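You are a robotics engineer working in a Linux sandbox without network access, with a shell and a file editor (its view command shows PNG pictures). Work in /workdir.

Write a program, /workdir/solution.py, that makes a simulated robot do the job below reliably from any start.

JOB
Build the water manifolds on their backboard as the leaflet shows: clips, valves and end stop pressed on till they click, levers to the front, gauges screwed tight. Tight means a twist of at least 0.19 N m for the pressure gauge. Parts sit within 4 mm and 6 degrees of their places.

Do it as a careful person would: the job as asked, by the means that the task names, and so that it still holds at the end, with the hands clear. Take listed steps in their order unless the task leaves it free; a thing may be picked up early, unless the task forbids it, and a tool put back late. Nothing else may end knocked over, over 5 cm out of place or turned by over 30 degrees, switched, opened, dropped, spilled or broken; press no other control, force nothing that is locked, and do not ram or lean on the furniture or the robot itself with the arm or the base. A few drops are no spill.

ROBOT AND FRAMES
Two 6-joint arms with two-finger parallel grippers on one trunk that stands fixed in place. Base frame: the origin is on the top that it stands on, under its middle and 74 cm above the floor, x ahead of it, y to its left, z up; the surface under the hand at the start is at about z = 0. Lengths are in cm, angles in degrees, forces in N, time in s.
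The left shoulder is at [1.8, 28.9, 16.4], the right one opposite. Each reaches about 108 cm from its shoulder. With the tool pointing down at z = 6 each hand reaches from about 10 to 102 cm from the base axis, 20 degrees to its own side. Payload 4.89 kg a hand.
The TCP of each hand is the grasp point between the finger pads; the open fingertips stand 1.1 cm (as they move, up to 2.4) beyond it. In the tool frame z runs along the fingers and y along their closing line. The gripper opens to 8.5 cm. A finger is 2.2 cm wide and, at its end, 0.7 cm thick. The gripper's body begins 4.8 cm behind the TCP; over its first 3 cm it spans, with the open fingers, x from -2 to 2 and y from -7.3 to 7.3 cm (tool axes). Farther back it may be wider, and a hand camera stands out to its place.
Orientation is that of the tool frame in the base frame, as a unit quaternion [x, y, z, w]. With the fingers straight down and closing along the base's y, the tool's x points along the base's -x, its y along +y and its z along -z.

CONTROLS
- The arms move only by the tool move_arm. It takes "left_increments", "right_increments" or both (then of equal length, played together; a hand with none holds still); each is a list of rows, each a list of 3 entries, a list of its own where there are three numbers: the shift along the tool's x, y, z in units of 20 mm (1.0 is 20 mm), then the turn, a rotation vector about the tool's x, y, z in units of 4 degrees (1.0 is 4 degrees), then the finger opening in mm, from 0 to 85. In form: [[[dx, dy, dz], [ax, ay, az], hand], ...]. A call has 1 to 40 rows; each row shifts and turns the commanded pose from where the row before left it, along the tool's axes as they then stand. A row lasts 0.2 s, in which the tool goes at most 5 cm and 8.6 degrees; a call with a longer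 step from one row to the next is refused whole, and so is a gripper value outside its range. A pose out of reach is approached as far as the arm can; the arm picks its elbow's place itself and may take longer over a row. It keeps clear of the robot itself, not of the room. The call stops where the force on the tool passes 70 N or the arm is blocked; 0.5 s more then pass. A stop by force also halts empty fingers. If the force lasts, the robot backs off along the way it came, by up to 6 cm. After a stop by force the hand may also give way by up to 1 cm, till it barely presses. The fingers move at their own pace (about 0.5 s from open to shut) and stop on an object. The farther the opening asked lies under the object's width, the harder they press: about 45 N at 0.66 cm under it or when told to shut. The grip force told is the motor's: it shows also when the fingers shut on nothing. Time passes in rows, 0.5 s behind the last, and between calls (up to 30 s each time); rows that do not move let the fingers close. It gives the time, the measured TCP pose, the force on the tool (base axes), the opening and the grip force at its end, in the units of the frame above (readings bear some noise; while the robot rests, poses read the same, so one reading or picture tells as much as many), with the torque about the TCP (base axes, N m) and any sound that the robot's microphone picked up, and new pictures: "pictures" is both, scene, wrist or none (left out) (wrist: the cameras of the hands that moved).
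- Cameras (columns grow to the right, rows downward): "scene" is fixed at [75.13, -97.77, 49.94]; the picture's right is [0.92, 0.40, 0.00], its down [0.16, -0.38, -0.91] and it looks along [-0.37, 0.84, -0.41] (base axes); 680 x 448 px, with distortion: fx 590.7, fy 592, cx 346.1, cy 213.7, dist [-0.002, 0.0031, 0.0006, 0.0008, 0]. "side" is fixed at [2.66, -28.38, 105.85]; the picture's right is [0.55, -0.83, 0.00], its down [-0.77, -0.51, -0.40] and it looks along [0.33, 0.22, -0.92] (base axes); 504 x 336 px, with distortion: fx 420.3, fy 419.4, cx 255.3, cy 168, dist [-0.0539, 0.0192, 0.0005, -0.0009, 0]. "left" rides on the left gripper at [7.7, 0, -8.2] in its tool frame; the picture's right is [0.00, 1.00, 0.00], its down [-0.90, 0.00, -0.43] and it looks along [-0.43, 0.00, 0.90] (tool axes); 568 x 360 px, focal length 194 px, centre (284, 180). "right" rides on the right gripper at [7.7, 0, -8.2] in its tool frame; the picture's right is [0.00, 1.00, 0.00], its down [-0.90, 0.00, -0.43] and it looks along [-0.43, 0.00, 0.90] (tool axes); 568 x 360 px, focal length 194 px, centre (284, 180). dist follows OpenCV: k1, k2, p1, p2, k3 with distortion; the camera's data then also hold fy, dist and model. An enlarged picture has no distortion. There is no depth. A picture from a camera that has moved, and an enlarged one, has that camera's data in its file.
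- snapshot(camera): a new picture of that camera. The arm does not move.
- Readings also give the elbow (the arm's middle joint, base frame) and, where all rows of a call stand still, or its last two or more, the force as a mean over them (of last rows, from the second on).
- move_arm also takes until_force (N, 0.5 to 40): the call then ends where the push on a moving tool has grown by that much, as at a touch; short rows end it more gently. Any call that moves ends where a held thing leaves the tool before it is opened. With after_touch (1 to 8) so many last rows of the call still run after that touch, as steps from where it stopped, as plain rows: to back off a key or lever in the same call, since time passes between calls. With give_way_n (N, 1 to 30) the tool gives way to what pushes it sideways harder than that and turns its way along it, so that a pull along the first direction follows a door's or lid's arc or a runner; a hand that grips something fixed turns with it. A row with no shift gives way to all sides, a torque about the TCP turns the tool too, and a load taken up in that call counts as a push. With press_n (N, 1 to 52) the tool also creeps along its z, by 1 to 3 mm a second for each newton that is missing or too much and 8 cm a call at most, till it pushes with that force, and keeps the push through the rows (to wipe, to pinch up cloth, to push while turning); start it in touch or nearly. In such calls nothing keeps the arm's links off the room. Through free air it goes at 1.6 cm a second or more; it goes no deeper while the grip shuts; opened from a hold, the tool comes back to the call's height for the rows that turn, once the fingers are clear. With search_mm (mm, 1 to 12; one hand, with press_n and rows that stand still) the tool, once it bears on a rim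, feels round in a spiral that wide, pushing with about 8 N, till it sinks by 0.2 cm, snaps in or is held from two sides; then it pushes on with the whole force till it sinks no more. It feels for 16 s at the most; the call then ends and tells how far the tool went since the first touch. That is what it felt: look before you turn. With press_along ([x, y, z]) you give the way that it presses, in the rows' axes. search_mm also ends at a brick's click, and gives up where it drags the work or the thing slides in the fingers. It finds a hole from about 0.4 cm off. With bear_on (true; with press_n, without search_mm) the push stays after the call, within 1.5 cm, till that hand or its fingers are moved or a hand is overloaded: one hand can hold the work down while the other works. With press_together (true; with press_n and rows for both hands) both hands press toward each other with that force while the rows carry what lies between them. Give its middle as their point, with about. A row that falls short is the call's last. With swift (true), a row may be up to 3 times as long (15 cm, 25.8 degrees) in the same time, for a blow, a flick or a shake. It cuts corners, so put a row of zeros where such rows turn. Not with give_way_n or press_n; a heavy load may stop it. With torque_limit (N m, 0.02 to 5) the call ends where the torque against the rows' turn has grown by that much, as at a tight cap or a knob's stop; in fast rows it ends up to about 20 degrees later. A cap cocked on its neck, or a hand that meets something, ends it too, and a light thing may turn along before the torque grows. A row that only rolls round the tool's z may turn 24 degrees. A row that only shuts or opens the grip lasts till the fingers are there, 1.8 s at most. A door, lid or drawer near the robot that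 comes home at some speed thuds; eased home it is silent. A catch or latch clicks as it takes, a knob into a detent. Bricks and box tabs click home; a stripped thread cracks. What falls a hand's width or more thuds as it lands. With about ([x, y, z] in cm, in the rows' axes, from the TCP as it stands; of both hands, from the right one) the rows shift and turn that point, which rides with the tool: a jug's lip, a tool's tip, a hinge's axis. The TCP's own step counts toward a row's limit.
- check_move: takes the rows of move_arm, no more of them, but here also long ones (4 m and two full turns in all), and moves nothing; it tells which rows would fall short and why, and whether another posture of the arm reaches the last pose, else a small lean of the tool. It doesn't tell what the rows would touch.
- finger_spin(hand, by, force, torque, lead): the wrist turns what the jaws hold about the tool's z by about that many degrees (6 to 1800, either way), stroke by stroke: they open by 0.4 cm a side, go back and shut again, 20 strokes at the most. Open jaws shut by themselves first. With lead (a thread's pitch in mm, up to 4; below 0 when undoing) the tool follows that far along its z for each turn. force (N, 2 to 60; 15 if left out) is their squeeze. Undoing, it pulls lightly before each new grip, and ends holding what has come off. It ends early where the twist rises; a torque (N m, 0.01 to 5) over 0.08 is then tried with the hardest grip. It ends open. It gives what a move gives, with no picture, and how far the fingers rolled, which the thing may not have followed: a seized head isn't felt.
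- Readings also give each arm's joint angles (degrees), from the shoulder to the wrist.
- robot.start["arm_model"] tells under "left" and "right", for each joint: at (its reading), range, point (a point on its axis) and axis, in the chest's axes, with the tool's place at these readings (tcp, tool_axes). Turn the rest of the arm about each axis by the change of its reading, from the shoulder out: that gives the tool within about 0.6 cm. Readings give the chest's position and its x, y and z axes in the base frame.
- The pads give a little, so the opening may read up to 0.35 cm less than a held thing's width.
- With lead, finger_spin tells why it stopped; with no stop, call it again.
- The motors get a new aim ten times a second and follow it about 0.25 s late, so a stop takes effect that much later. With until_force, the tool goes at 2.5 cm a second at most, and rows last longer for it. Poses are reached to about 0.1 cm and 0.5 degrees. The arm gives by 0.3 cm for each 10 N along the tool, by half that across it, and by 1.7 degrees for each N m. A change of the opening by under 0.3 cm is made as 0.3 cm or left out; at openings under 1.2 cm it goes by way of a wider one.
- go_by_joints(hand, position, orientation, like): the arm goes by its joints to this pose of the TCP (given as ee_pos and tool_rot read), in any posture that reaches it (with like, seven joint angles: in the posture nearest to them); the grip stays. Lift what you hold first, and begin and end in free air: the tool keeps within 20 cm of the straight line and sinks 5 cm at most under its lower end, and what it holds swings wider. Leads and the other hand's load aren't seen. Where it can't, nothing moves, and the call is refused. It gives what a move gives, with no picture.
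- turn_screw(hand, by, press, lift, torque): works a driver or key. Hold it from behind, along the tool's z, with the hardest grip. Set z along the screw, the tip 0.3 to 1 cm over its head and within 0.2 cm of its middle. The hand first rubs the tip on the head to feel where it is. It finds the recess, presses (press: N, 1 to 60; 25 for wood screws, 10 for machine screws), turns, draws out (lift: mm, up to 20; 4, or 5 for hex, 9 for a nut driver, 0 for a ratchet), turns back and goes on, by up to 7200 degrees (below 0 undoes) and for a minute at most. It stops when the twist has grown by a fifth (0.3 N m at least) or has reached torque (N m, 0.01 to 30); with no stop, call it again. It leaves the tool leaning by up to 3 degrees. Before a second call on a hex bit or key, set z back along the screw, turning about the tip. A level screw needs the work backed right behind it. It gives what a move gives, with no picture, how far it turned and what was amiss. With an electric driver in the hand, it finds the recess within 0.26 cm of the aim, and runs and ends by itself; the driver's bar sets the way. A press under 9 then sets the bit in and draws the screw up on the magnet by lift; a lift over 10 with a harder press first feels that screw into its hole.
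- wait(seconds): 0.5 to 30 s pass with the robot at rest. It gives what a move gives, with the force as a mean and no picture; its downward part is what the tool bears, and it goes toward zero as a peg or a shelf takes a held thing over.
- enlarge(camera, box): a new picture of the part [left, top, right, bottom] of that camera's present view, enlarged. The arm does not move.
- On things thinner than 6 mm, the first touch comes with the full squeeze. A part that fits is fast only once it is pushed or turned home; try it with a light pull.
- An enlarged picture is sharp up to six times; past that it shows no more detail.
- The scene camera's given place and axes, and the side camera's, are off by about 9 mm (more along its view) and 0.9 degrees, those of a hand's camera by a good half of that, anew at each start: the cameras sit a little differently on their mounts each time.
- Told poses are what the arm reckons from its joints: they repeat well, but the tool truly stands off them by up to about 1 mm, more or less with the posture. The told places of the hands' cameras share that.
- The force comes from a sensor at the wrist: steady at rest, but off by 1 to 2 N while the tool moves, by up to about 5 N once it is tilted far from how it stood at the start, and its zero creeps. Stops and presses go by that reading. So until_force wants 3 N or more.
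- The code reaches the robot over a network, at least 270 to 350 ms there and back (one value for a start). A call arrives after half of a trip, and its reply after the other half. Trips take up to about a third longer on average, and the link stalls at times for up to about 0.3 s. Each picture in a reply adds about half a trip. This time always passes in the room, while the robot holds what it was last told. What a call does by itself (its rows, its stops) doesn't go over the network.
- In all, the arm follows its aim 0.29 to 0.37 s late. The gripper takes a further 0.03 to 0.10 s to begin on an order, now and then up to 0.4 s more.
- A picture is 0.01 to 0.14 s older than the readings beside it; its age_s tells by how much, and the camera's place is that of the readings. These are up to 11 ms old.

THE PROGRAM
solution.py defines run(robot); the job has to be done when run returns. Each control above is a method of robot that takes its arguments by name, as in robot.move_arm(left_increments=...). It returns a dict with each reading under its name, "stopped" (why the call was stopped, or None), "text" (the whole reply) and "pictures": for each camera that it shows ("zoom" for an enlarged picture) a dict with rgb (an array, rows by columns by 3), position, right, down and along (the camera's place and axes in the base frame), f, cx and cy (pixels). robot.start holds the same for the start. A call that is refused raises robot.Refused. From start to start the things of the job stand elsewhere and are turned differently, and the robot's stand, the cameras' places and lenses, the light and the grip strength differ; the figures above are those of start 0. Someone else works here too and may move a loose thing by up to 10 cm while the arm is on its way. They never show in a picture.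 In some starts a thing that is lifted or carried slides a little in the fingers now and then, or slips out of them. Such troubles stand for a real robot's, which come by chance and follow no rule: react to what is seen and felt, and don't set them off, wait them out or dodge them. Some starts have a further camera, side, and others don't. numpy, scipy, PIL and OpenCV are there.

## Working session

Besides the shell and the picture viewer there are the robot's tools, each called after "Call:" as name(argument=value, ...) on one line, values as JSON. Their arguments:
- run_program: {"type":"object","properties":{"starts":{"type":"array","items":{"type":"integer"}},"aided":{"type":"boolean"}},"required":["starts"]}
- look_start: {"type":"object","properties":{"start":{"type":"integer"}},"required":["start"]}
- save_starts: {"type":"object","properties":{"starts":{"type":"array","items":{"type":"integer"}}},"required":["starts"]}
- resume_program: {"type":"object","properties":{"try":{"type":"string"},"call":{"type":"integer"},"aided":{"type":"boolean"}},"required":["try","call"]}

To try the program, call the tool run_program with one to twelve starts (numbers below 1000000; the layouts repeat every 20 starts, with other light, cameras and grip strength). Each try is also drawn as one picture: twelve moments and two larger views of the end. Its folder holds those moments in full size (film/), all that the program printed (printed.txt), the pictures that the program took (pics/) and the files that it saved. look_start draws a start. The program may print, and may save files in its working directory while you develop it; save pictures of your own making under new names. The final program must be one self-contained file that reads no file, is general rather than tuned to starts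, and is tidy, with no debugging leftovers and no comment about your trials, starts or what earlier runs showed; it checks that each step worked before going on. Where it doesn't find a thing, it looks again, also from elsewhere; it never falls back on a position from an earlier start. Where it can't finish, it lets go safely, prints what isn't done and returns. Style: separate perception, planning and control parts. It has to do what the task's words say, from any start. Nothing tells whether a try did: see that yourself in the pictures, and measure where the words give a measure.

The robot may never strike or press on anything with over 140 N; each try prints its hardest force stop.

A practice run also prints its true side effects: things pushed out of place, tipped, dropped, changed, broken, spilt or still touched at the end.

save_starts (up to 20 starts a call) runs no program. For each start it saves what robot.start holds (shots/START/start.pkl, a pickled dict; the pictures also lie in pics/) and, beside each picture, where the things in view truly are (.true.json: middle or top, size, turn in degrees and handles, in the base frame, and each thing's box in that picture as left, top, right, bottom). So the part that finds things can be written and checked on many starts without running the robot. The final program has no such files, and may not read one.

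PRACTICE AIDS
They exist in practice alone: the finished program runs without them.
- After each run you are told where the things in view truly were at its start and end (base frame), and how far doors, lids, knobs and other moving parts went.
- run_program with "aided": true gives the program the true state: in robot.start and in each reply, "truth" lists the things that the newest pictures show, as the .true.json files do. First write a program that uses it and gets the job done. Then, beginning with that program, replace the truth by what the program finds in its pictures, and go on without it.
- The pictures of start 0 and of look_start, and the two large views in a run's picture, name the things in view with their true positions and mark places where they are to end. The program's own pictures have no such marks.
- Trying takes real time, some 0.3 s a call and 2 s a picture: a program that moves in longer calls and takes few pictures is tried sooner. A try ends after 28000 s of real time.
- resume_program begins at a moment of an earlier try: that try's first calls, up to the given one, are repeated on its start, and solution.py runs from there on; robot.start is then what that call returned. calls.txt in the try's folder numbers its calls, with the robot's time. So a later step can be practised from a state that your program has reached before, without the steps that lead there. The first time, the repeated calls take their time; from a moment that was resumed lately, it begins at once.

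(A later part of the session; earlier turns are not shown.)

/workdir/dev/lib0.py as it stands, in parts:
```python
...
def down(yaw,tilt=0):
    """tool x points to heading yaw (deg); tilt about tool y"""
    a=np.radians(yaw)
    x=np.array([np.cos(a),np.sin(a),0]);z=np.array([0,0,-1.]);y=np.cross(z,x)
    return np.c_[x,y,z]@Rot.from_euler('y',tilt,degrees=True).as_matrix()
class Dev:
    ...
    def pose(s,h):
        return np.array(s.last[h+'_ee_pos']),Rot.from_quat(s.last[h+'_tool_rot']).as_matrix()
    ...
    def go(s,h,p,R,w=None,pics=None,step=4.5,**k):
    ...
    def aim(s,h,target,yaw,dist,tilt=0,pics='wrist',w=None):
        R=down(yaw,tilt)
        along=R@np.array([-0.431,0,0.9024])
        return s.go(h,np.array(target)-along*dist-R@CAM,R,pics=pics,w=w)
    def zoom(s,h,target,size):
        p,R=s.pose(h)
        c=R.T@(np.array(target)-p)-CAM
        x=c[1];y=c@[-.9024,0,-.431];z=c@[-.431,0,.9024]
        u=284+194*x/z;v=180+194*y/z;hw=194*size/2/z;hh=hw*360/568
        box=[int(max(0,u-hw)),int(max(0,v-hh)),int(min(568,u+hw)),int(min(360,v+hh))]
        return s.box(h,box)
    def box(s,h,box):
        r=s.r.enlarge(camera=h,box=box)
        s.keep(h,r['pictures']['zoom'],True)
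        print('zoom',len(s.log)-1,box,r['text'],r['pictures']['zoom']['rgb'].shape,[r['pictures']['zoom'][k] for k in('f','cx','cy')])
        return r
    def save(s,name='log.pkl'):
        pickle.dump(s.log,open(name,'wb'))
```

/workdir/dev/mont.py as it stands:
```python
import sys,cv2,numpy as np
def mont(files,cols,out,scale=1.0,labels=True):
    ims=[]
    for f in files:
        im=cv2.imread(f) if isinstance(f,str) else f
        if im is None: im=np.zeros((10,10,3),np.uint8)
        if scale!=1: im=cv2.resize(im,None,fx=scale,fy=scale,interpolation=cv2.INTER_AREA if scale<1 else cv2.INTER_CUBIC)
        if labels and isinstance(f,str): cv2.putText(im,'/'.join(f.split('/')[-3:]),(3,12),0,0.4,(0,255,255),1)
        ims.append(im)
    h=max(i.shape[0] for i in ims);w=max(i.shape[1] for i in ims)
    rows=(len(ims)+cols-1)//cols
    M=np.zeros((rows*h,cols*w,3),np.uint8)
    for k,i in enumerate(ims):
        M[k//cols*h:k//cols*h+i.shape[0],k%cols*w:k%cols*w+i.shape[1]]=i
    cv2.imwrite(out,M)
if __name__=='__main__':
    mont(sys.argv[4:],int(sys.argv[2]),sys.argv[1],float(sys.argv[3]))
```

Call:
run_program(starts=[0], aided=true)

```text
start 0: the program ran to its end; ended at 134 s after 92 calls; force stops 0; side effects: none; picture: runs/004_start0/film.png
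truly, at the start (base frame, cm): hot manifold middle [28.6, -19.3, 2.8], turned -53.0 degrees; cold manifold middle [17.7, -24.8, 2.8], turned -41.0 degrees; saddle clip middle [49.2, -29.8, 1.1], turned -53.0 degrees; saddle clip middle [67.3, -24.0, 1.1], turned -29.0 degrees; ball valve middle [14.1, 11.2, 6.0], turned -24.0 degrees; ball valve middle [22.0, 14.3, 6.0], turned -24.0 degrees; ball valve middle [18.9, 22.2, 6.0], turned -24.0 degrees; ball valve middle [19.6, 8.8, 6.0], turned -24.0 degrees; ball valve middle [24.4, 19.8, 6.0], turned -24.0 degrees; end stop middle [16.7, 17.1, 3.3], turned -24.0 degrees; pressure gauge middle [52.0, -44.4, 2.1], turned -71.0 degrees; pressure gauge middle [74.7, -37.7, 2.1], turned -164.0 degrees; manifold leaflet middle [56.1, 2.2, 13.3], turned -47.0 degrees; valve block middle [19.4, 15.9, 1.4], turned -24.0 degrees
truly, at the end (base frame, cm): hot manifold middle [28.6, -19.3, 2.8], turned -53.0 degrees; cold manifold middle [17.7, -24.8, 2.8], turned -41.0 degrees; saddle clip middle [49.2, -29.8, 1.1], turned -53.0 degrees; saddle clip middle [67.3, -24.0, 1.1], turned -29.0 degrees; ball valve middle [14.1, 11.2, 6.0], turned -24.0 degrees; ball valve middle [22.0, 14.3, 6.0], turned -24.0 degrees; ball valve middle [18.9, 22.2, 6.0], turned -24.0 degrees; ball valve middle [19.6, 8.8, 6.0], turned -24.0 degrees; ball valve middle [24.4, 19.8, 6.0], turned -24.0 degrees; end stop middle [16.7, 17.1, 3.3], turned -24.0 degrees; pressure gauge middle [52.0, -44.4, 2.1], turned -71.0 degrees; pressure gauge middle [74.7, -37.7, 2.1], turned -164.0 degrees; valve block middle [19.4, 15.9, 1.4], turned -24.0 degrees; manifold leaflet middle [56.1, 2.2, 13.3], turned -47.0 degrees
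   10.03] -> [ 44.73 -44.4   10.03] rot err 0.32 None [-38.0, -12.4, 0.0, 159.1, 175.3, 69.4, -32.9] [-0.4, 0.2, 0.9]
zoom 21 [237, 151, 329, 210] 6.10 times; it has an f, cx and cy of its own (360, 568, 3) [1183.8, 290.1, 176.9]
go right [ 50.08 -41.85  12.35] -> [ 50.1  -41.82  12.41] rot err 0.17 None [-13.9, -1.9, 0.0, 129.7, 135.7, 96.3, 38.8] [0.2, -0.3, -0.2]
zoom 22 [237, 150, 329, 208] 6.17 times; it has an f, cx and cy of its own (360, 568, 3) [1197.8, 290.2, 186.2]
go right [ 45. -35.  30.] -> [ 44.87 -35.    29.98] rot err 0.43 None [-9.8, -16.6, 0.0, 111.0, 94.8, 89.7, -9.7] [0.0, 0.0, -0.3]
go left [32. 16. 30.] -> [31.99 16.04 29.97] rot err 0.23 None [23.6, -20.7, 0.0, 113.6, 93.1, 90.1, 23.6] [-0.2, -0.8, 0.4]
go left [22.66 15.9  21.31] -> [22.54 15.92 21.43] rot err 0.34 None [23.2, -16.6, 0.0, 121.1, 81.1, 80.3, 21.0] [0.3, -1.0, 1.9]
zoom 23 [191, 122, 377, 239] 3.05 times; it has an f, cx and cy of its own (360, 568, 3) [592.5, 284.0, 178.5]
zoom 24 [179, 149, 283, 215] 5.45 times; it has an f, cx and cy of its own (360, 568, 3) [1058.2, 573.1, 169.1]
go left [19.55 16.25 21.63] -> [19.62 16.22 21.55] rot err 0.32 None [20.0, -39.3, 0.0, 135.4, 95.0, 75.2, 86.2] [0.1, -0.2, 0.7]
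zoom 25 [190, 120, 378, 239] 3.02 times; it has an f, cx and cy of its own (360, 568, 3) [586.2, 284.0, 181.5]
zoom 26 [205, 96, 315, 166] 5.14 times; it has an f, cx and cy of its own (360, 568, 3) [997.8, 407.4, 432.0]
go left [16.15  8.6  19.6 ] -> [16.13  8.59 19.61] rot err 0.26 None [59.4, -12.3, 0.0, 122.2, 100.8, 102.2, 126.5] [0.3, 0.0, 0.3]
zoom 27 [190, 120, 376, 239] 3.03 times; it has an f, cx and cy of its own (360, 568, 3) [586.9, 287.0, 181.5]
zoom 28 [195, 103, 318, 181] 4.62 times; it has an f, cx and cy of its own (360, 568, 3) [895.4, 410.9, 355.4]
go left [22.74 10.11 20.24] -> [22.69 10.05 20.28] rot err 0.17 None [42.8, -12.4, 0.0, 120.4, 98.4, 93.0, 163.1] [-0.3, -0.5, 1.1]
zoom 29 [190, 120, 377, 238] 3.04 times; it has an f, cx and cy of its own (360, 568, 3) [589.3, 285.5, 183.0]
zoom 30 [252, 102, 372, 179] 4.68 times; it has an f, cx and cy of its own (360, 568, 3) [907.1, 153.1, 364.7]
go left [18.42 16.34 21.6 ] -> [18.39 16.39 21.59] rot err 0.38 None [34.1, -27.6, 0.0, 127.8, 90.4, 87.9, 9.8] [0.4, -1.0, 0.9]
zoom 31 [190, 121, 377, 239] 3.04 times; it has an f, cx and cy of its own (360, 568, 3) [589.3, 285.5, 180.0]
zoom 32 [187, 171, 288, 235] 5.62 times; it has an f, cx and cy of its own (360, 568, 3) [1091.1, 545.5, 50.7]
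```

```bash
cd /workdir; R=runs/004_start0; python3 - <<'E'
import pickle,cv2,sys
sys.path.insert(0,'dev')
from mont import mont
L=pickle.load(open('runs/004_start0/log.pkl','rb'))
ims=[]
for i,e in enumerate(L):
    im=e['pic']['rgb'][:,:,::-1].copy();cv2.putText(im,str(i),(3,16),0,0.6,(0,255,255),2);ims.append(im)
mont(ims[:9]+ims[17:23],3,'v/a.png');mont(ims[9:17]+[ims[k] for k in (23,24,25,26,27,28,30)],3,'v/b.png')
E
```

```text
(no output)
```

View /workdir/v/a.png

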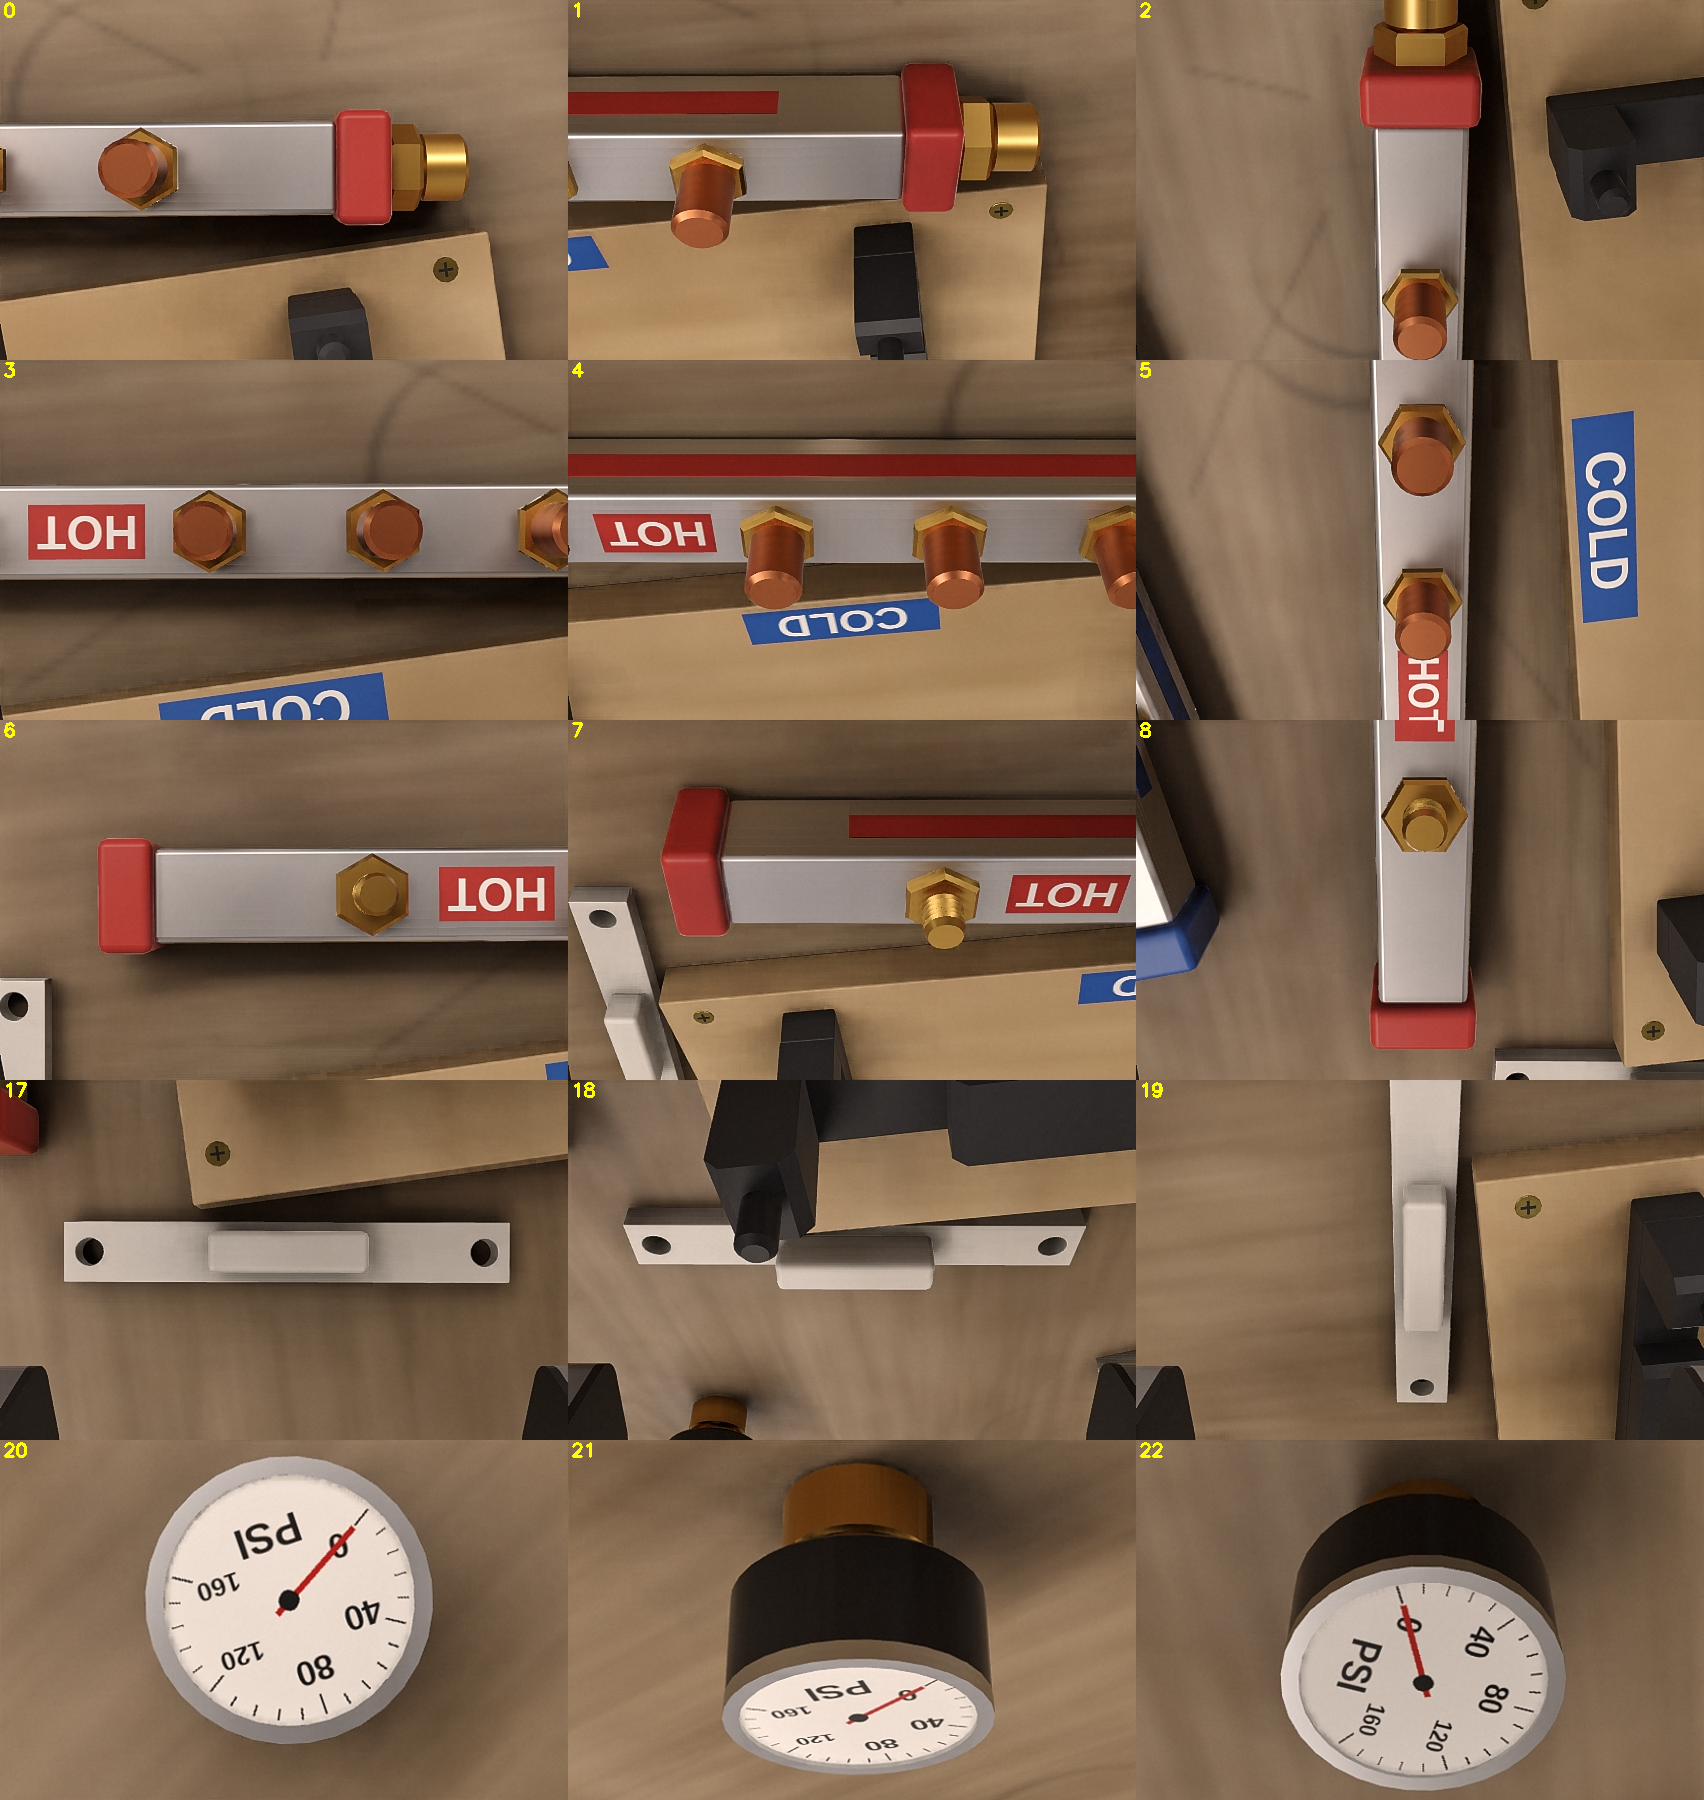

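View /workdir/v/b.png

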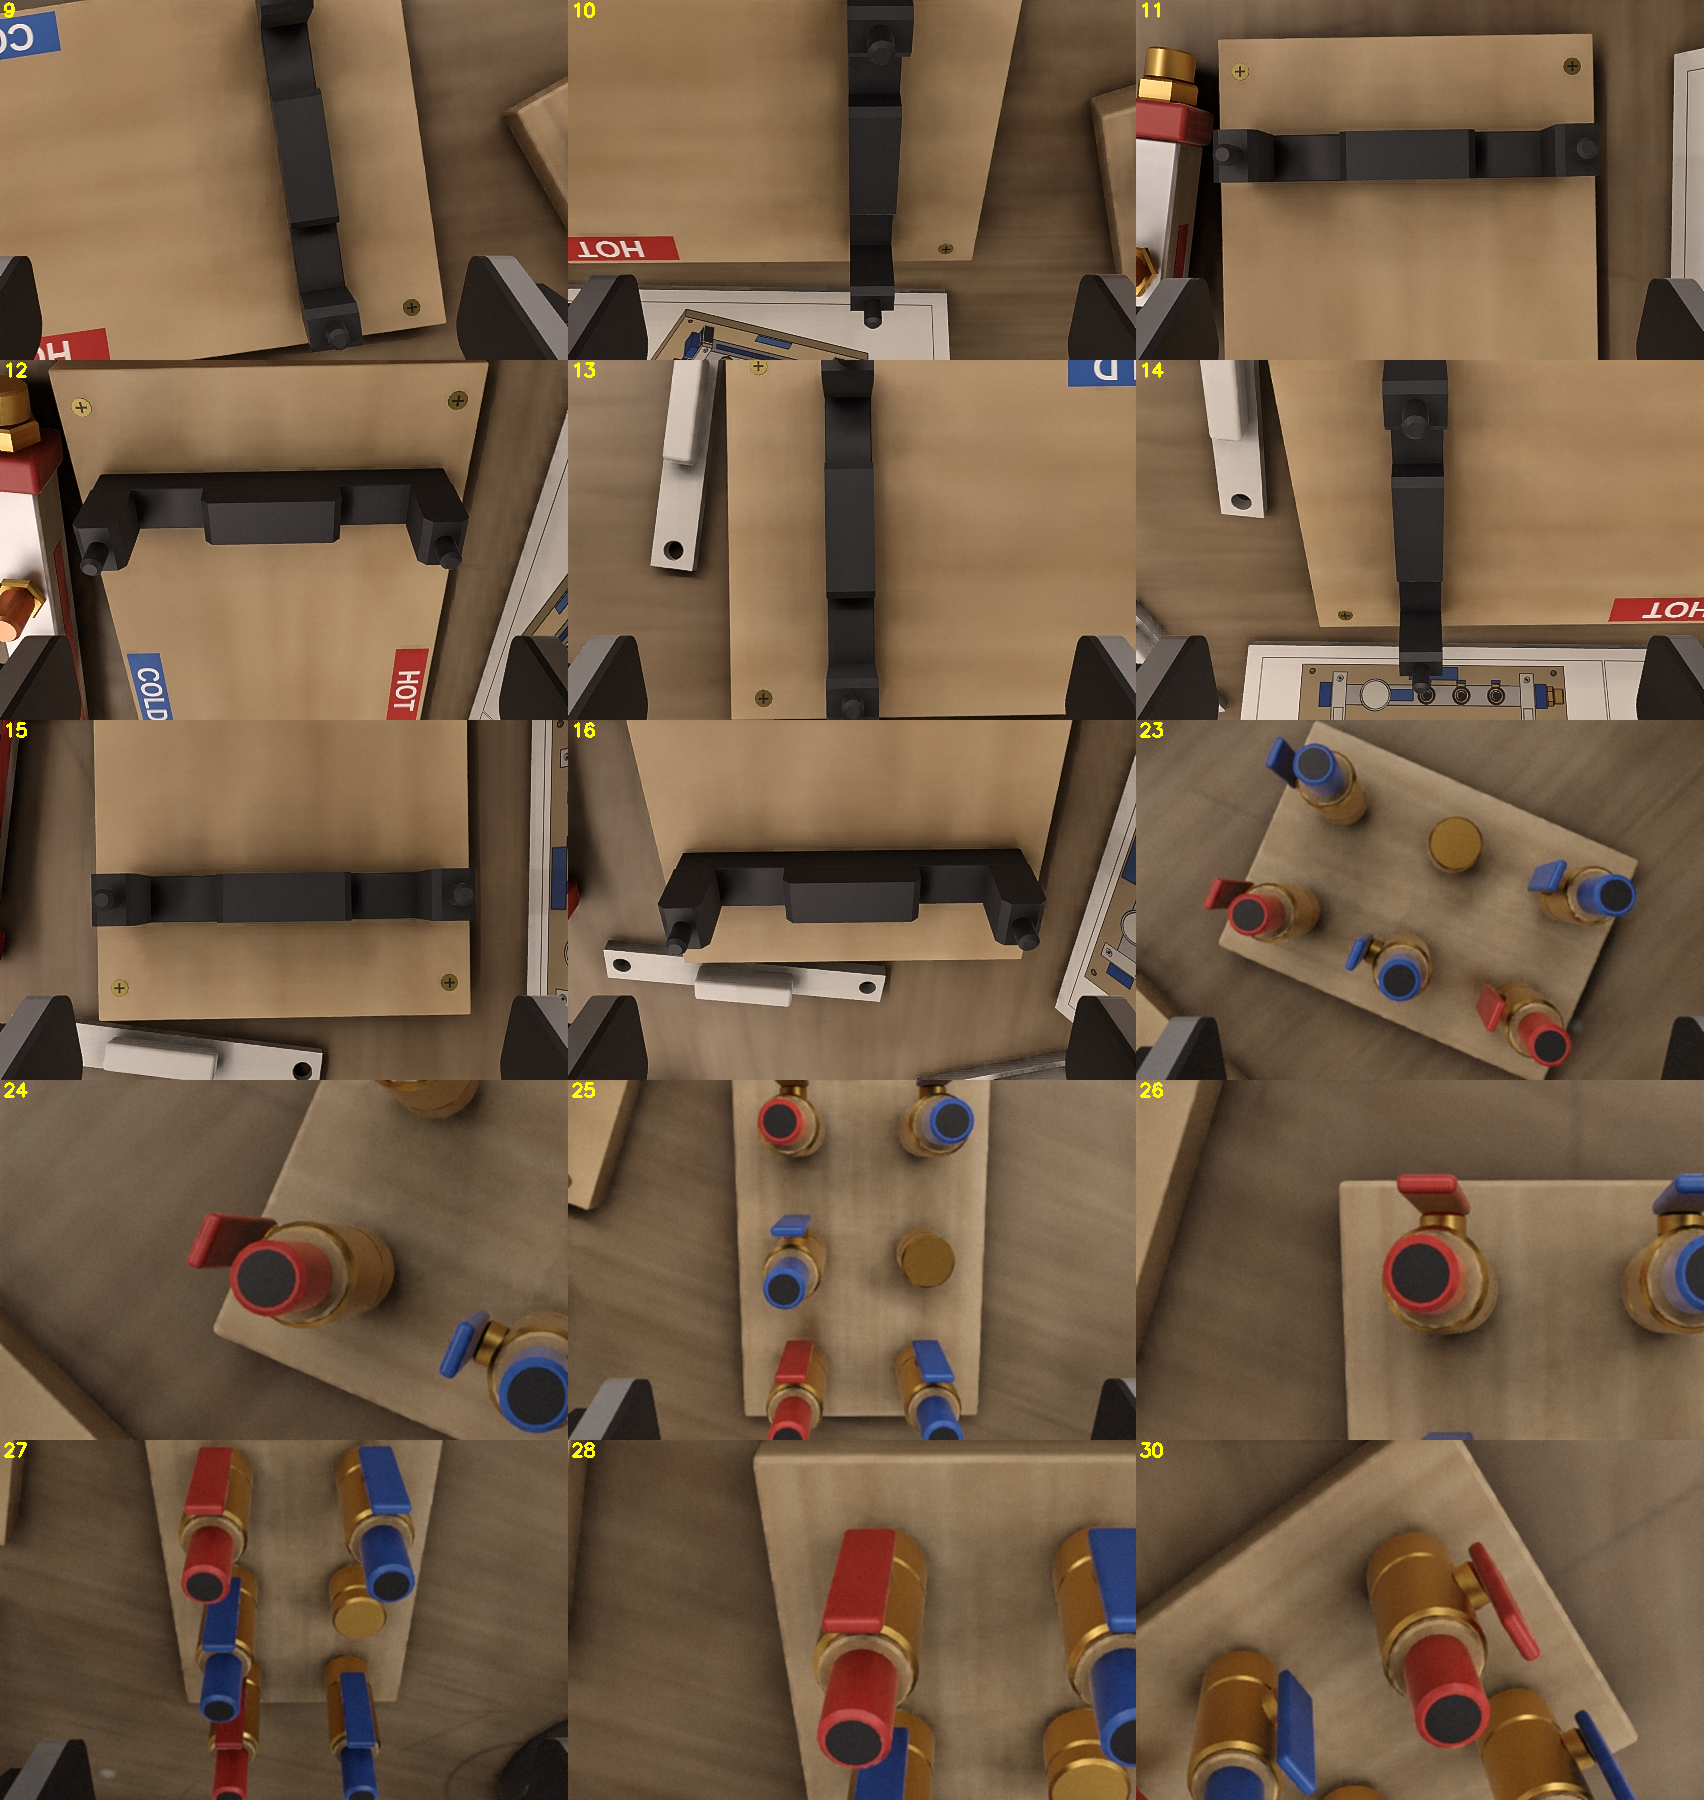

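```bash
cd /workdir; cat > dev/sfm.py <<'E'
import pickle,cv2,numpy as np,sys
from scipy.spatial.transform import Rotation as Rot
from scipy.optimize import least_squares
def told(e,mode):
    p=e['pic'];C=np.c_[p['right'],p['down'],p['along']]
    U,_,V=np.linalg.svd(C);C=U@V
    pos=np.array(p['position'],float)
    if mode=='tcp':
        R=C@np.array([[0,1,0],[-.9024,0,-.431],[-.431,0,.9024]])
        pos=e['p']+R@np.array([7.7,0,-8.2])
    return pos,C
def cam(e,x,mode='cam'):
    pos,C=told(e,mode)
    return pos+C@x[:3],C@Rot.from_rotvec(np.radians(x[3:6])).as_matrix()
def rays(e,uv,x,mode='cam'):
    p=e['pic'];pos,C=cam(e,x,mode)
    s=1+(x[6] if len(x)>6 else 0)
    d=np.c_[(uv[:,0]+.5-p['cx'])/p['f']/s,(uv[:,1]+.5-p['cy'])/p['f']/s,np.ones(len(uv))]@C.T
    return pos,d/np.linalg.norm(d,axis=1)[:,None]
def calib(L):
    sift=cv2.SIFT_create(contrastThreshold=0.02,enable_precise_upscale=True)
    F=[]
    for e in L:
        g=cv2.cvtColor(e['pic']['rgb'],cv2.COLOR_RGB2GRAY)
        k,d=sift.detectAndCompute(g,None);F.append((np.array([a.pt for a in k]),d))
    M=[];x0=np.zeros(6)
    for i in range(len(L)):
        for j in range(i):
            if F[i][1] is None or F[j][1] is None or len(F[j][1])<3: continue
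            m=[a for a,b in cv2.BFMatcher().knnMatch(F[i][1],F[j][1],k=2) if a.distance<.7*b.distance]
            if len(m)<5: continue
            a=F[i][0][[q.queryIdx for q in m]];b=F[j][0][[q.trainIdx for q in m]]
            p,d=rays(L[i],a,x0);q,f=rays(L[j],b,x0)
            if np.linalg.norm(p-q)<4: continue
            n=np.cross(d,f);nn=np.linalg.norm(n,axis=1)
            dist=n@(q-p)/nn;t=np.einsum('ij,ij->i',np.cross(q-p,f),n)/nn**2
            z=(p+d*t[:,None])[:,2]
            ok=(abs(dist)<1.6)&(t>12)&(z>-2)&(z<20)&(nn>.15)
            if ok.sum()>4: M.append((i,j,a[ok],b[ok]))
    print(len(M),sum(len(m[2]) for m in M))
    def res(x,mode):
        o=[]
        for i,j,a,b in M:
            p,d=rays(L[i],a,x,mode);q,f=rays(L[j],b,x,mode)
            n=np.cross(d,f);o.append(n@(q-p)/np.linalg.norm(n,axis=1))
        return np.concatenate(o)
    out={}
    for mode in('cam','tcp'):
      for n in (6,7):
        x=np.zeros(n)
        for fs in(.3,.05,.02):
            x=least_squares(res,x,args=(mode,),loss='cauchy',f_scale=fs).x
        r=res(x,mode);print(mode,x.round(4),np.median(abs(r)));out[mode,n]=x
    return out
if __name__=='__main__':
    L=pickle.load(open('runs/003_start0/log.pkl','rb'))[:16]+pickle.load(open('runs/004_start0/log.pkl','rb'))
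    calib([e for e in L if e['hand']=='right' and e['zoom']])
    calib([e for e in L if e['hand']=='right'])
    calib([e for e in L if e['hand']=='left'])
E
python3 dev/sfm.py
```

```text
104 2783
cam [-0.209   0.3885  0.4008  0.0776  0.4322  0.0189] 0.024519325417761747
cam [-0.2106  0.3867  0.3216  0.074   0.4337  0.0166  0.0028] 0.024674425836340854
tcp [-0.2041  0.3282  0.4748  0.021   0.4372 -0.0357] 0.023170321339334186
tcp [-0.2058  0.3263  0.3915  0.0157  0.439  -0.034   0.0028] 0.02282534140210274
214 6679
cam [-0.2006  0.3948  0.4043  0.0889  0.4163 -0.0347] 0.02967288393380182
cam [-0.2064  0.3874  0.3081  0.0755  0.4241 -0.0412  0.0035] 0.029460289673315005
tcp [-0.2079  0.333   0.473   0.0322  0.4351 -0.055 ] 0.027576118828900393
tcp [-0.2087  0.3275  0.4077  0.0207  0.4357 -0.0547  0.0023] 0.027529492437003086
11 77
cam [-9.97000e-02  7.50000e-03  2.72097e+01 -1.78823e+01 -3.63090e+01
  3.13108e+01] 0.0070405939968602215
cam [-2.27100e-01  3.34000e-02  2.73494e+01 -1.87696e+01 -3.70140e+01
  3.51327e+01  6.98700e-01] 0.007664984316818577
tcp [-8.70000e-03  8.04000e-02  2.69809e+01  4.78100e+00 -9.36760e+00
  1.64330e+01] 0.010831649411696233
tcp [-6.065000e-01 -1.744000e-01  2.811750e+01  2.327290e+01 -2.473760e+01
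 -5.702710e+01  2.218447e+02] 0.0024930183196564155
```

```bash
cd /workdir; cat > dev/meas.py <<'E'
import pickle,numpy as np,cv2,sys
sys.path.insert(0,'/workdir/dev')
from sfm import *
L=pickle.load(open('runs/004_start0/log.pkl','rb'))
X=np.array([-0.2041,0.3282,0.4748,0.021,0.4372,-0.0357])
def tri(obs):
    A=np.zeros((3,3));b=np.zeros(3);R=[]
    for i,u,v in obs:
        p,d=rays(L[i],np.array([[u,v]],float),X,'tcp');d=d[0];M=np.eye(3)-np.outer(d,d);A+=M;b+=M@p;R.append((p,M))
    x=np.linalg.solve(A,b);return x,max(np.linalg.norm(M@(x-p)) for p,M in R)
def onz(i,u,v,z):
    p,d=rays(L[i],np.array([[u,v]],float),X,'tcp');d=d[0];return p+d*(z-p[2])/d[2]
def loc(x,c,yaw):
    a=np.radians(yaw);R=np.array([[np.cos(a),np.sin(a),0],[-np.sin(a),np.cos(a),0],[0,0,1]]);return (R@(x-np.array([c[0],c[1],0]))).round(2)
if __name__=='__main__':
    def T(name,obs,c,yaw):
        obs=[(i,u%568,v%360) for i,u,v in obs];x,r=tri(obs);print(name,loc(x,c,yaw),round(r,2),x.round(2));return x
    def Z(name,i,u,v,z,c,yaw): print(name,loc(onz(i,u%568,v%360,z),c,yaw))
    M=((28.6,-19.3),-53)
    T('stub1 top',[(0,132,168),(1,700,232),(2,1420,342)],*M)
    T('stub2 top',[(3,392,530),(4,955,593),(5,1422,469)],*M)
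    T('stub3 top',[(3,204,530),(4,774,593),(5,1423,640)],*M)
    T('port top',[(6,375,895),(7,945,937),(8,1425,829)],*M)
    T('label a',[(3,28,505),(4,593,514),(6,439,867),(7,1013,875),(8,1396,742)],*M)
    T('label b',[(3,145,559),(4,717,552),(6,554,921),(7,1121,913)],*M)
    T('tube end R front',[(6,157,852),(7,724,858),(8,1383,1002)],*M)
    T('tube end R back',[(6,157,941),(7,731,923),(8,1467,1002)],*M)
    T('tube end L front',[(0,333,125),(1,901,134),(2,1376,129)],*M)
    for n,a in dict(capL1=(0,337,111),capL2=(0,391,224),capR1=(6,99,839),capR2=(6,153,953)).items(): Z(n,*a,3.3,*M)
    for n,a in dict(in1=(0,464,135),in2=(0,464,201),hex=(0,425,165)).items(): Z(n,*a,1.7,*M)
    for n,a in dict(s2l=(3,362,530),s2r=(3,423,530)).items(): Z(n,*a,5.35,*M)
    for n,a in dict(h1=(3,383,490),h2=(3,383,571)).items(): Z(n,*a,3.5,*M)
    for n,a in dict(p1=(6,375,872),p2=(6,375,918)).items(): Z(n,*a,4.6,*M)
    for n,a in dict(stripeL=(1,779,91),stripeL2=(1,779,113),stripeR=(7,849,815)).items():
        p,d=rays(L[a[0]],np.array([[a[1]%568,a[2]%360]],float),X,'tcp');P=loc(p,*M);D=loc(p+100*d[0],*M)-P;print(n,(P+D*(-1.4-P[1])/D[1]).round(2))
    B=((0,0),0)
    a=T('screw FL',[(0,446,269),(1,1001,211),(11,1240,72),(12,81,407)],*B)
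    b=T('screw BL',[(9,411,307),(10,945,248),(11,1572,66),(12,458,400)],*B)
    c=T('screw FR',[(7,703,1017),(8,1652,1030),(17,217,1153),(19,1527,1207),(15,119,988)],*B)
    d=T('screw BR',[(13,763,698),(14,1345,615),(15,449,982)],*B)
    c0=(a+b+c+d)/4;v=c+d-a-b;B=(c0,np.degrees(np.arctan2(v[1],v[0])));print(B,[loc(k,*B) for k in(a,b,c,d)])
    T('pin FL',[(11,1222,154),(12,90,568),(2,1614,201),(10,882,53)],*B)
    T('pin BL',[(9,338,337),(10,872,321),(11,1588,148),(12,451,562)],*B)
    T('pin FR',[(14,1414,427),(15,101,900),(16,675,945),(18,756,1251)],*B)
    T('pin BR',[(13,852,708),(14,1421,687),(15,464,894),(16,1028,942)],*B)
    T('corner FL',[(0,488,233),(1,1046,186),(11,1219,41),(12,51,371)],*B)
    T('corner BL',[(9,445,323),(10,971,260),(11,1592,35)],*B)
    T('mid L a',[(11,1346,131),(12,209,503)],*B)
    T('mid L b',[(11,1469,178),(12,334,541)],*B)
    T('mid R a',[(15,223,874),(16,791,883)],*B)
    T('mid R b',[(15,346,920),(16,913,921)],*B)
    T('post L',[(11,1247,130),(12,110,524)],*B)
    T('post L out',[(11,1214,130),(12,74,525)],*B)
    for n,a in dict(c1=(5,1572,419),c2=(5,1634,411),c3=(5,1638,616),c4=(5,1583,623),h1=(12,398,649),h2=(12,429,648),h3=(10,679,258)).items(): Z(n,*a,1.5,*B)
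    for n,a in dict(b1=(12,100,474),b2=(12,445,468),b3=(16,685,853),b4=(16,1021,849)).items(): Z(n,*a,1.5,*B)
    C=((49.2,-29.8),-53)
    T('hole1',[(17,89,1251),(18,656,1245)],*C)
    T('hole2',[(17,484,1252),(18,1052,1246),(19,1422,1387)],*C)
    T('c1',[(17,64,1222),(18,624,1224)],*C)
    T('c2',[(17,510,1283),(18,1070,1265),(19,1397,1402)],*C)
    for n,a in dict(r1=(17,208,1231),r2=(17,369,1273)).items(): Z(n,*a,2.1,*C)
    for n,a in dict(h1=(17,75,1251),h2=(17,103,1251)).items(): Z(n,*a,.8,*C)
    G=((52,-44.4),0)
    T('gauge',[(20,289,1600),(21,858,1718),(22,1424,1683)],*G)
    for n,a in dict(a=(20,146,1600),b=(20,433,1600),c=(20,164,1600)).items(): Z(n,*a,4.2,*G)
E
python3 dev/meas.py
```

```text
stub1 top [-7.85 -0.07  5.5 ] 0.09 [ 23.82 -13.08   5.5 ]
stub2 top [-2.75 -0.03  5.44] 0.02 [ 26.92 -17.12   5.44]
stub3 top [ 2.19 -0.02  5.49] 0.04 [ 29.91 -21.06   5.49]
port top [9.51 0.08 4.68] 0.09 [ 34.39 -26.85   4.68]
label a [ 7.52 -0.74  3.11] 0.03 [ 32.53 -25.75   3.11]
label b [4.1  0.81 3.13] 0.09 [ 31.71 -22.09   3.13]
tube end R front [15.8  -1.2   2.97] 0.06 [ 37.15 -32.64   2.97]
tube end R back [15.82  1.45  2.99] 0.03 [ 39.27 -31.06   2.99]
tube end L front [-13.33  -1.36   2.93] 0.05 [19.49 -9.47  2.93]
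capL1 [-13.47  -1.73   3.3 ]
capL2 [-15.04   1.56   3.3 ]
capR1 [17.43 -1.55  3.3 ]
capR2 [15.87  1.75  3.3 ]
in1 [-17.55  -1.11   1.7 ]
in2 [-17.55   0.95   1.7 ]
hex [-16.33  -0.18   1.7 ]
s2l [-1.96 -0.03  5.35]
s2r [-3.57 -0.03  5.35]
h1 [-2.76 -1.19  3.5 ]
h2 [-2.77  1.13  3.5 ]
p1 [ 9.59 -0.55  4.6 ]
p2 [9.59 0.71 4.6 ]
stripeL [-9.75 -1.4   1.07]
stripeL2 [-9.81 -1.4   2.07]
stripeR [12.21 -1.4   1.23]
screw FL [20.87 -3.92  1.82] 0.04 [20.87 -3.92  1.82]
screw BL [31.49  6.68  1.77] 0.03 [31.49  6.68  1.77]
screw FR [ 45.61 -28.66   1.81] 0.03 [ 45.61 -28.66   1.81]
screw BR [ 56.21 -18.05   1.8 ] 0.02 [ 56.21 -18.05   1.8 ]
(array([ 38.54540038, -10.98708603,   1.79985755]), np.float64(-45.00827091276347)) [array([-17.49,  -7.5 ,   1.82]), array([-17.49,   7.5 ,   1.77]), array([17.49, -7.5 ,  1.81]), array([17.48,  7.5 ,  1.8 ])]
pin FL [-13.52  -6.57   7.1 ] 0.05 [24.34 -6.07  7.1 ]
pin BL [-13.48   6.52   7.05] 0.07 [33.63  3.15  7.05]
pin FR [13.49 -6.57  7.07] 0.04 [ 43.44 -25.17   7.07]
pin BR [13.48  6.5   7.06] 0.06 [ 52.67 -15.92   7.06]
corner FL [-18.94  -8.41   1.72] 0.07 [19.21 -3.54  1.72]
corner BL [-18.93   8.45   1.75] 0.04 [31.14  8.37  1.75]
mid L a [-14.49  -2.44   4.4 ] 0.02 [26.57 -2.47  4.4 ]
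mid L b [-12.49   2.53   4.31] 0.02 [31.5  -0.36  4.31]
mid R a [12.51 -2.42  4.41] 0.03 [ 45.68 -21.55   4.41]
mid R b [14.47  2.55  4.45] 0.01 [ 50.58 -19.41   4.45]
post L [-14.47  -6.03   5.74] 0.04 [24.05 -5.02  5.74]
post L out [-14.49  -7.31   5.79] 0.0 [23.13 -5.91  5.79]
c1 [-3.39 -8.13  1.5 ]
c2 [-3.38 -6.31  1.5 ]
c3 [ 3.7  -6.31  1.5 ]
c4 [ 3.71 -8.14  1.5 ]
h1 [-3.1   6.62  1.5 ]
h2 [-3.13  8.32  1.5 ]
h3 [-3.34  8.43  1.5 ]
b1 [-14.29  -7.48   1.5 ]
b2 [-14.28   7.54   1.5 ]
b3 [12.78 -7.36  1.5 ]
b4 [12.78  7.54  1.5 ]
hole1 [-0.01 -6.5   0.79] 0.0 [ 44.   -33.7    0.79]
hole2 [-0.01  6.58  0.79] 0.0 [ 54.45 -25.84   0.79]
c1 [-0.97 -7.32  0.73] 0.01 [ 42.77 -33.43   0.73]
c2 [1.   7.45 0.78] 0.02 [ 55.76 -26.11   0.78]
r1 [-0.63 -2.44  2.1 ]
r2 [0.66 2.56 2.1 ]
h1 [-0.01 -6.95  0.8 ]
h2 [-0.01 -6.03  0.8 ]
gauge [-0.04 -0.02  4.22] 0.01 [ 51.96 -44.42   4.22]
a [-0.04 -2.23  4.2 ]
b [-0.05  2.21  4.2 ]
c [-0.04 -1.96  4.2 ]
```

```bash
cd /workdir
cat > dev/e3.py <<'E'
def run(robot):
    d=Dev(robot)
    T={t['name']:t for t in robot.start['truth']}
    for h,s in (('left',1),('right',-1)):
        p,R=d.pose(h)
        if d.last[h+'_joint angles'][5]<0:
            try:
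                d.last=robot.go_by_joints(hand=h,position=[40,50,42],orientation=[0,1,0,0],like=[-20,0,0,90,90,90,-20])
                print(d.last['text'])
            except robot.Refused as e: print('refused',e)
        else: d.go(h,[p[0],p[1],42],R)
    for h,s in (('left',1),('right',-1)):
        d.go(h,[30,20*s,42],down(180),pics='wrist')
        d.box(h,[142,20,426,200])
    lf=T['manifold leaflet'];a=np.radians(round(lf['yaw']/45)*45)
    ex=np.array([np.cos(a),np.sin(a),0]);ey=np.array([-np.sin(a),np.cos(a),0])
    L=np.array(lf['centre']);B=L-22*ey;B[2]=2
    hd=np.degrees(a)+270
    h='right' if a>-2 else 'left'
    o='left' if h=='right' else 'right'
    d.go(o,[22,(24 if o=='left' else -24),48],down(180))
    d.aim(h,L-3*ey+[0,0,-3],hd,36,-15,pics=None); d.last=robot.wait(seconds=0.5)
    d.zoom(h,L-[0,0,1]-2*ey,52)
    d.aim(h,B,hd,38,15,pics=None); d.last=robot.wait(seconds=0.5);d.zoom(h,B,50)
    p,R=d.pose(h)
    for k in range(3):
        d.go(h,p+[1,1,-1],R); d.last=robot.wait(seconds=0.5); print(d.pose(h)[0]-p)
    for k in range(3):
        d.last=robot.move_arm(**{h+'_increments':[[[0.025,0,0],[0,0,0.05],85]]}); q,Q=d.pose(h);print(R.T@(q-p),np.degrees(Rot.from_matrix(R.T@Q).as_rotvec()))
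    print(robot.check_move(**{h+'_increments':[[[0,0,5],[0,0,0],85],[[0,0,0],[0,0,60],85],[[40,0,0],[0,0,0],85]]}))
    d.save()
E
cat dev/lib0.py dev/e3.py > solution.py
```

```text
(no output)
```

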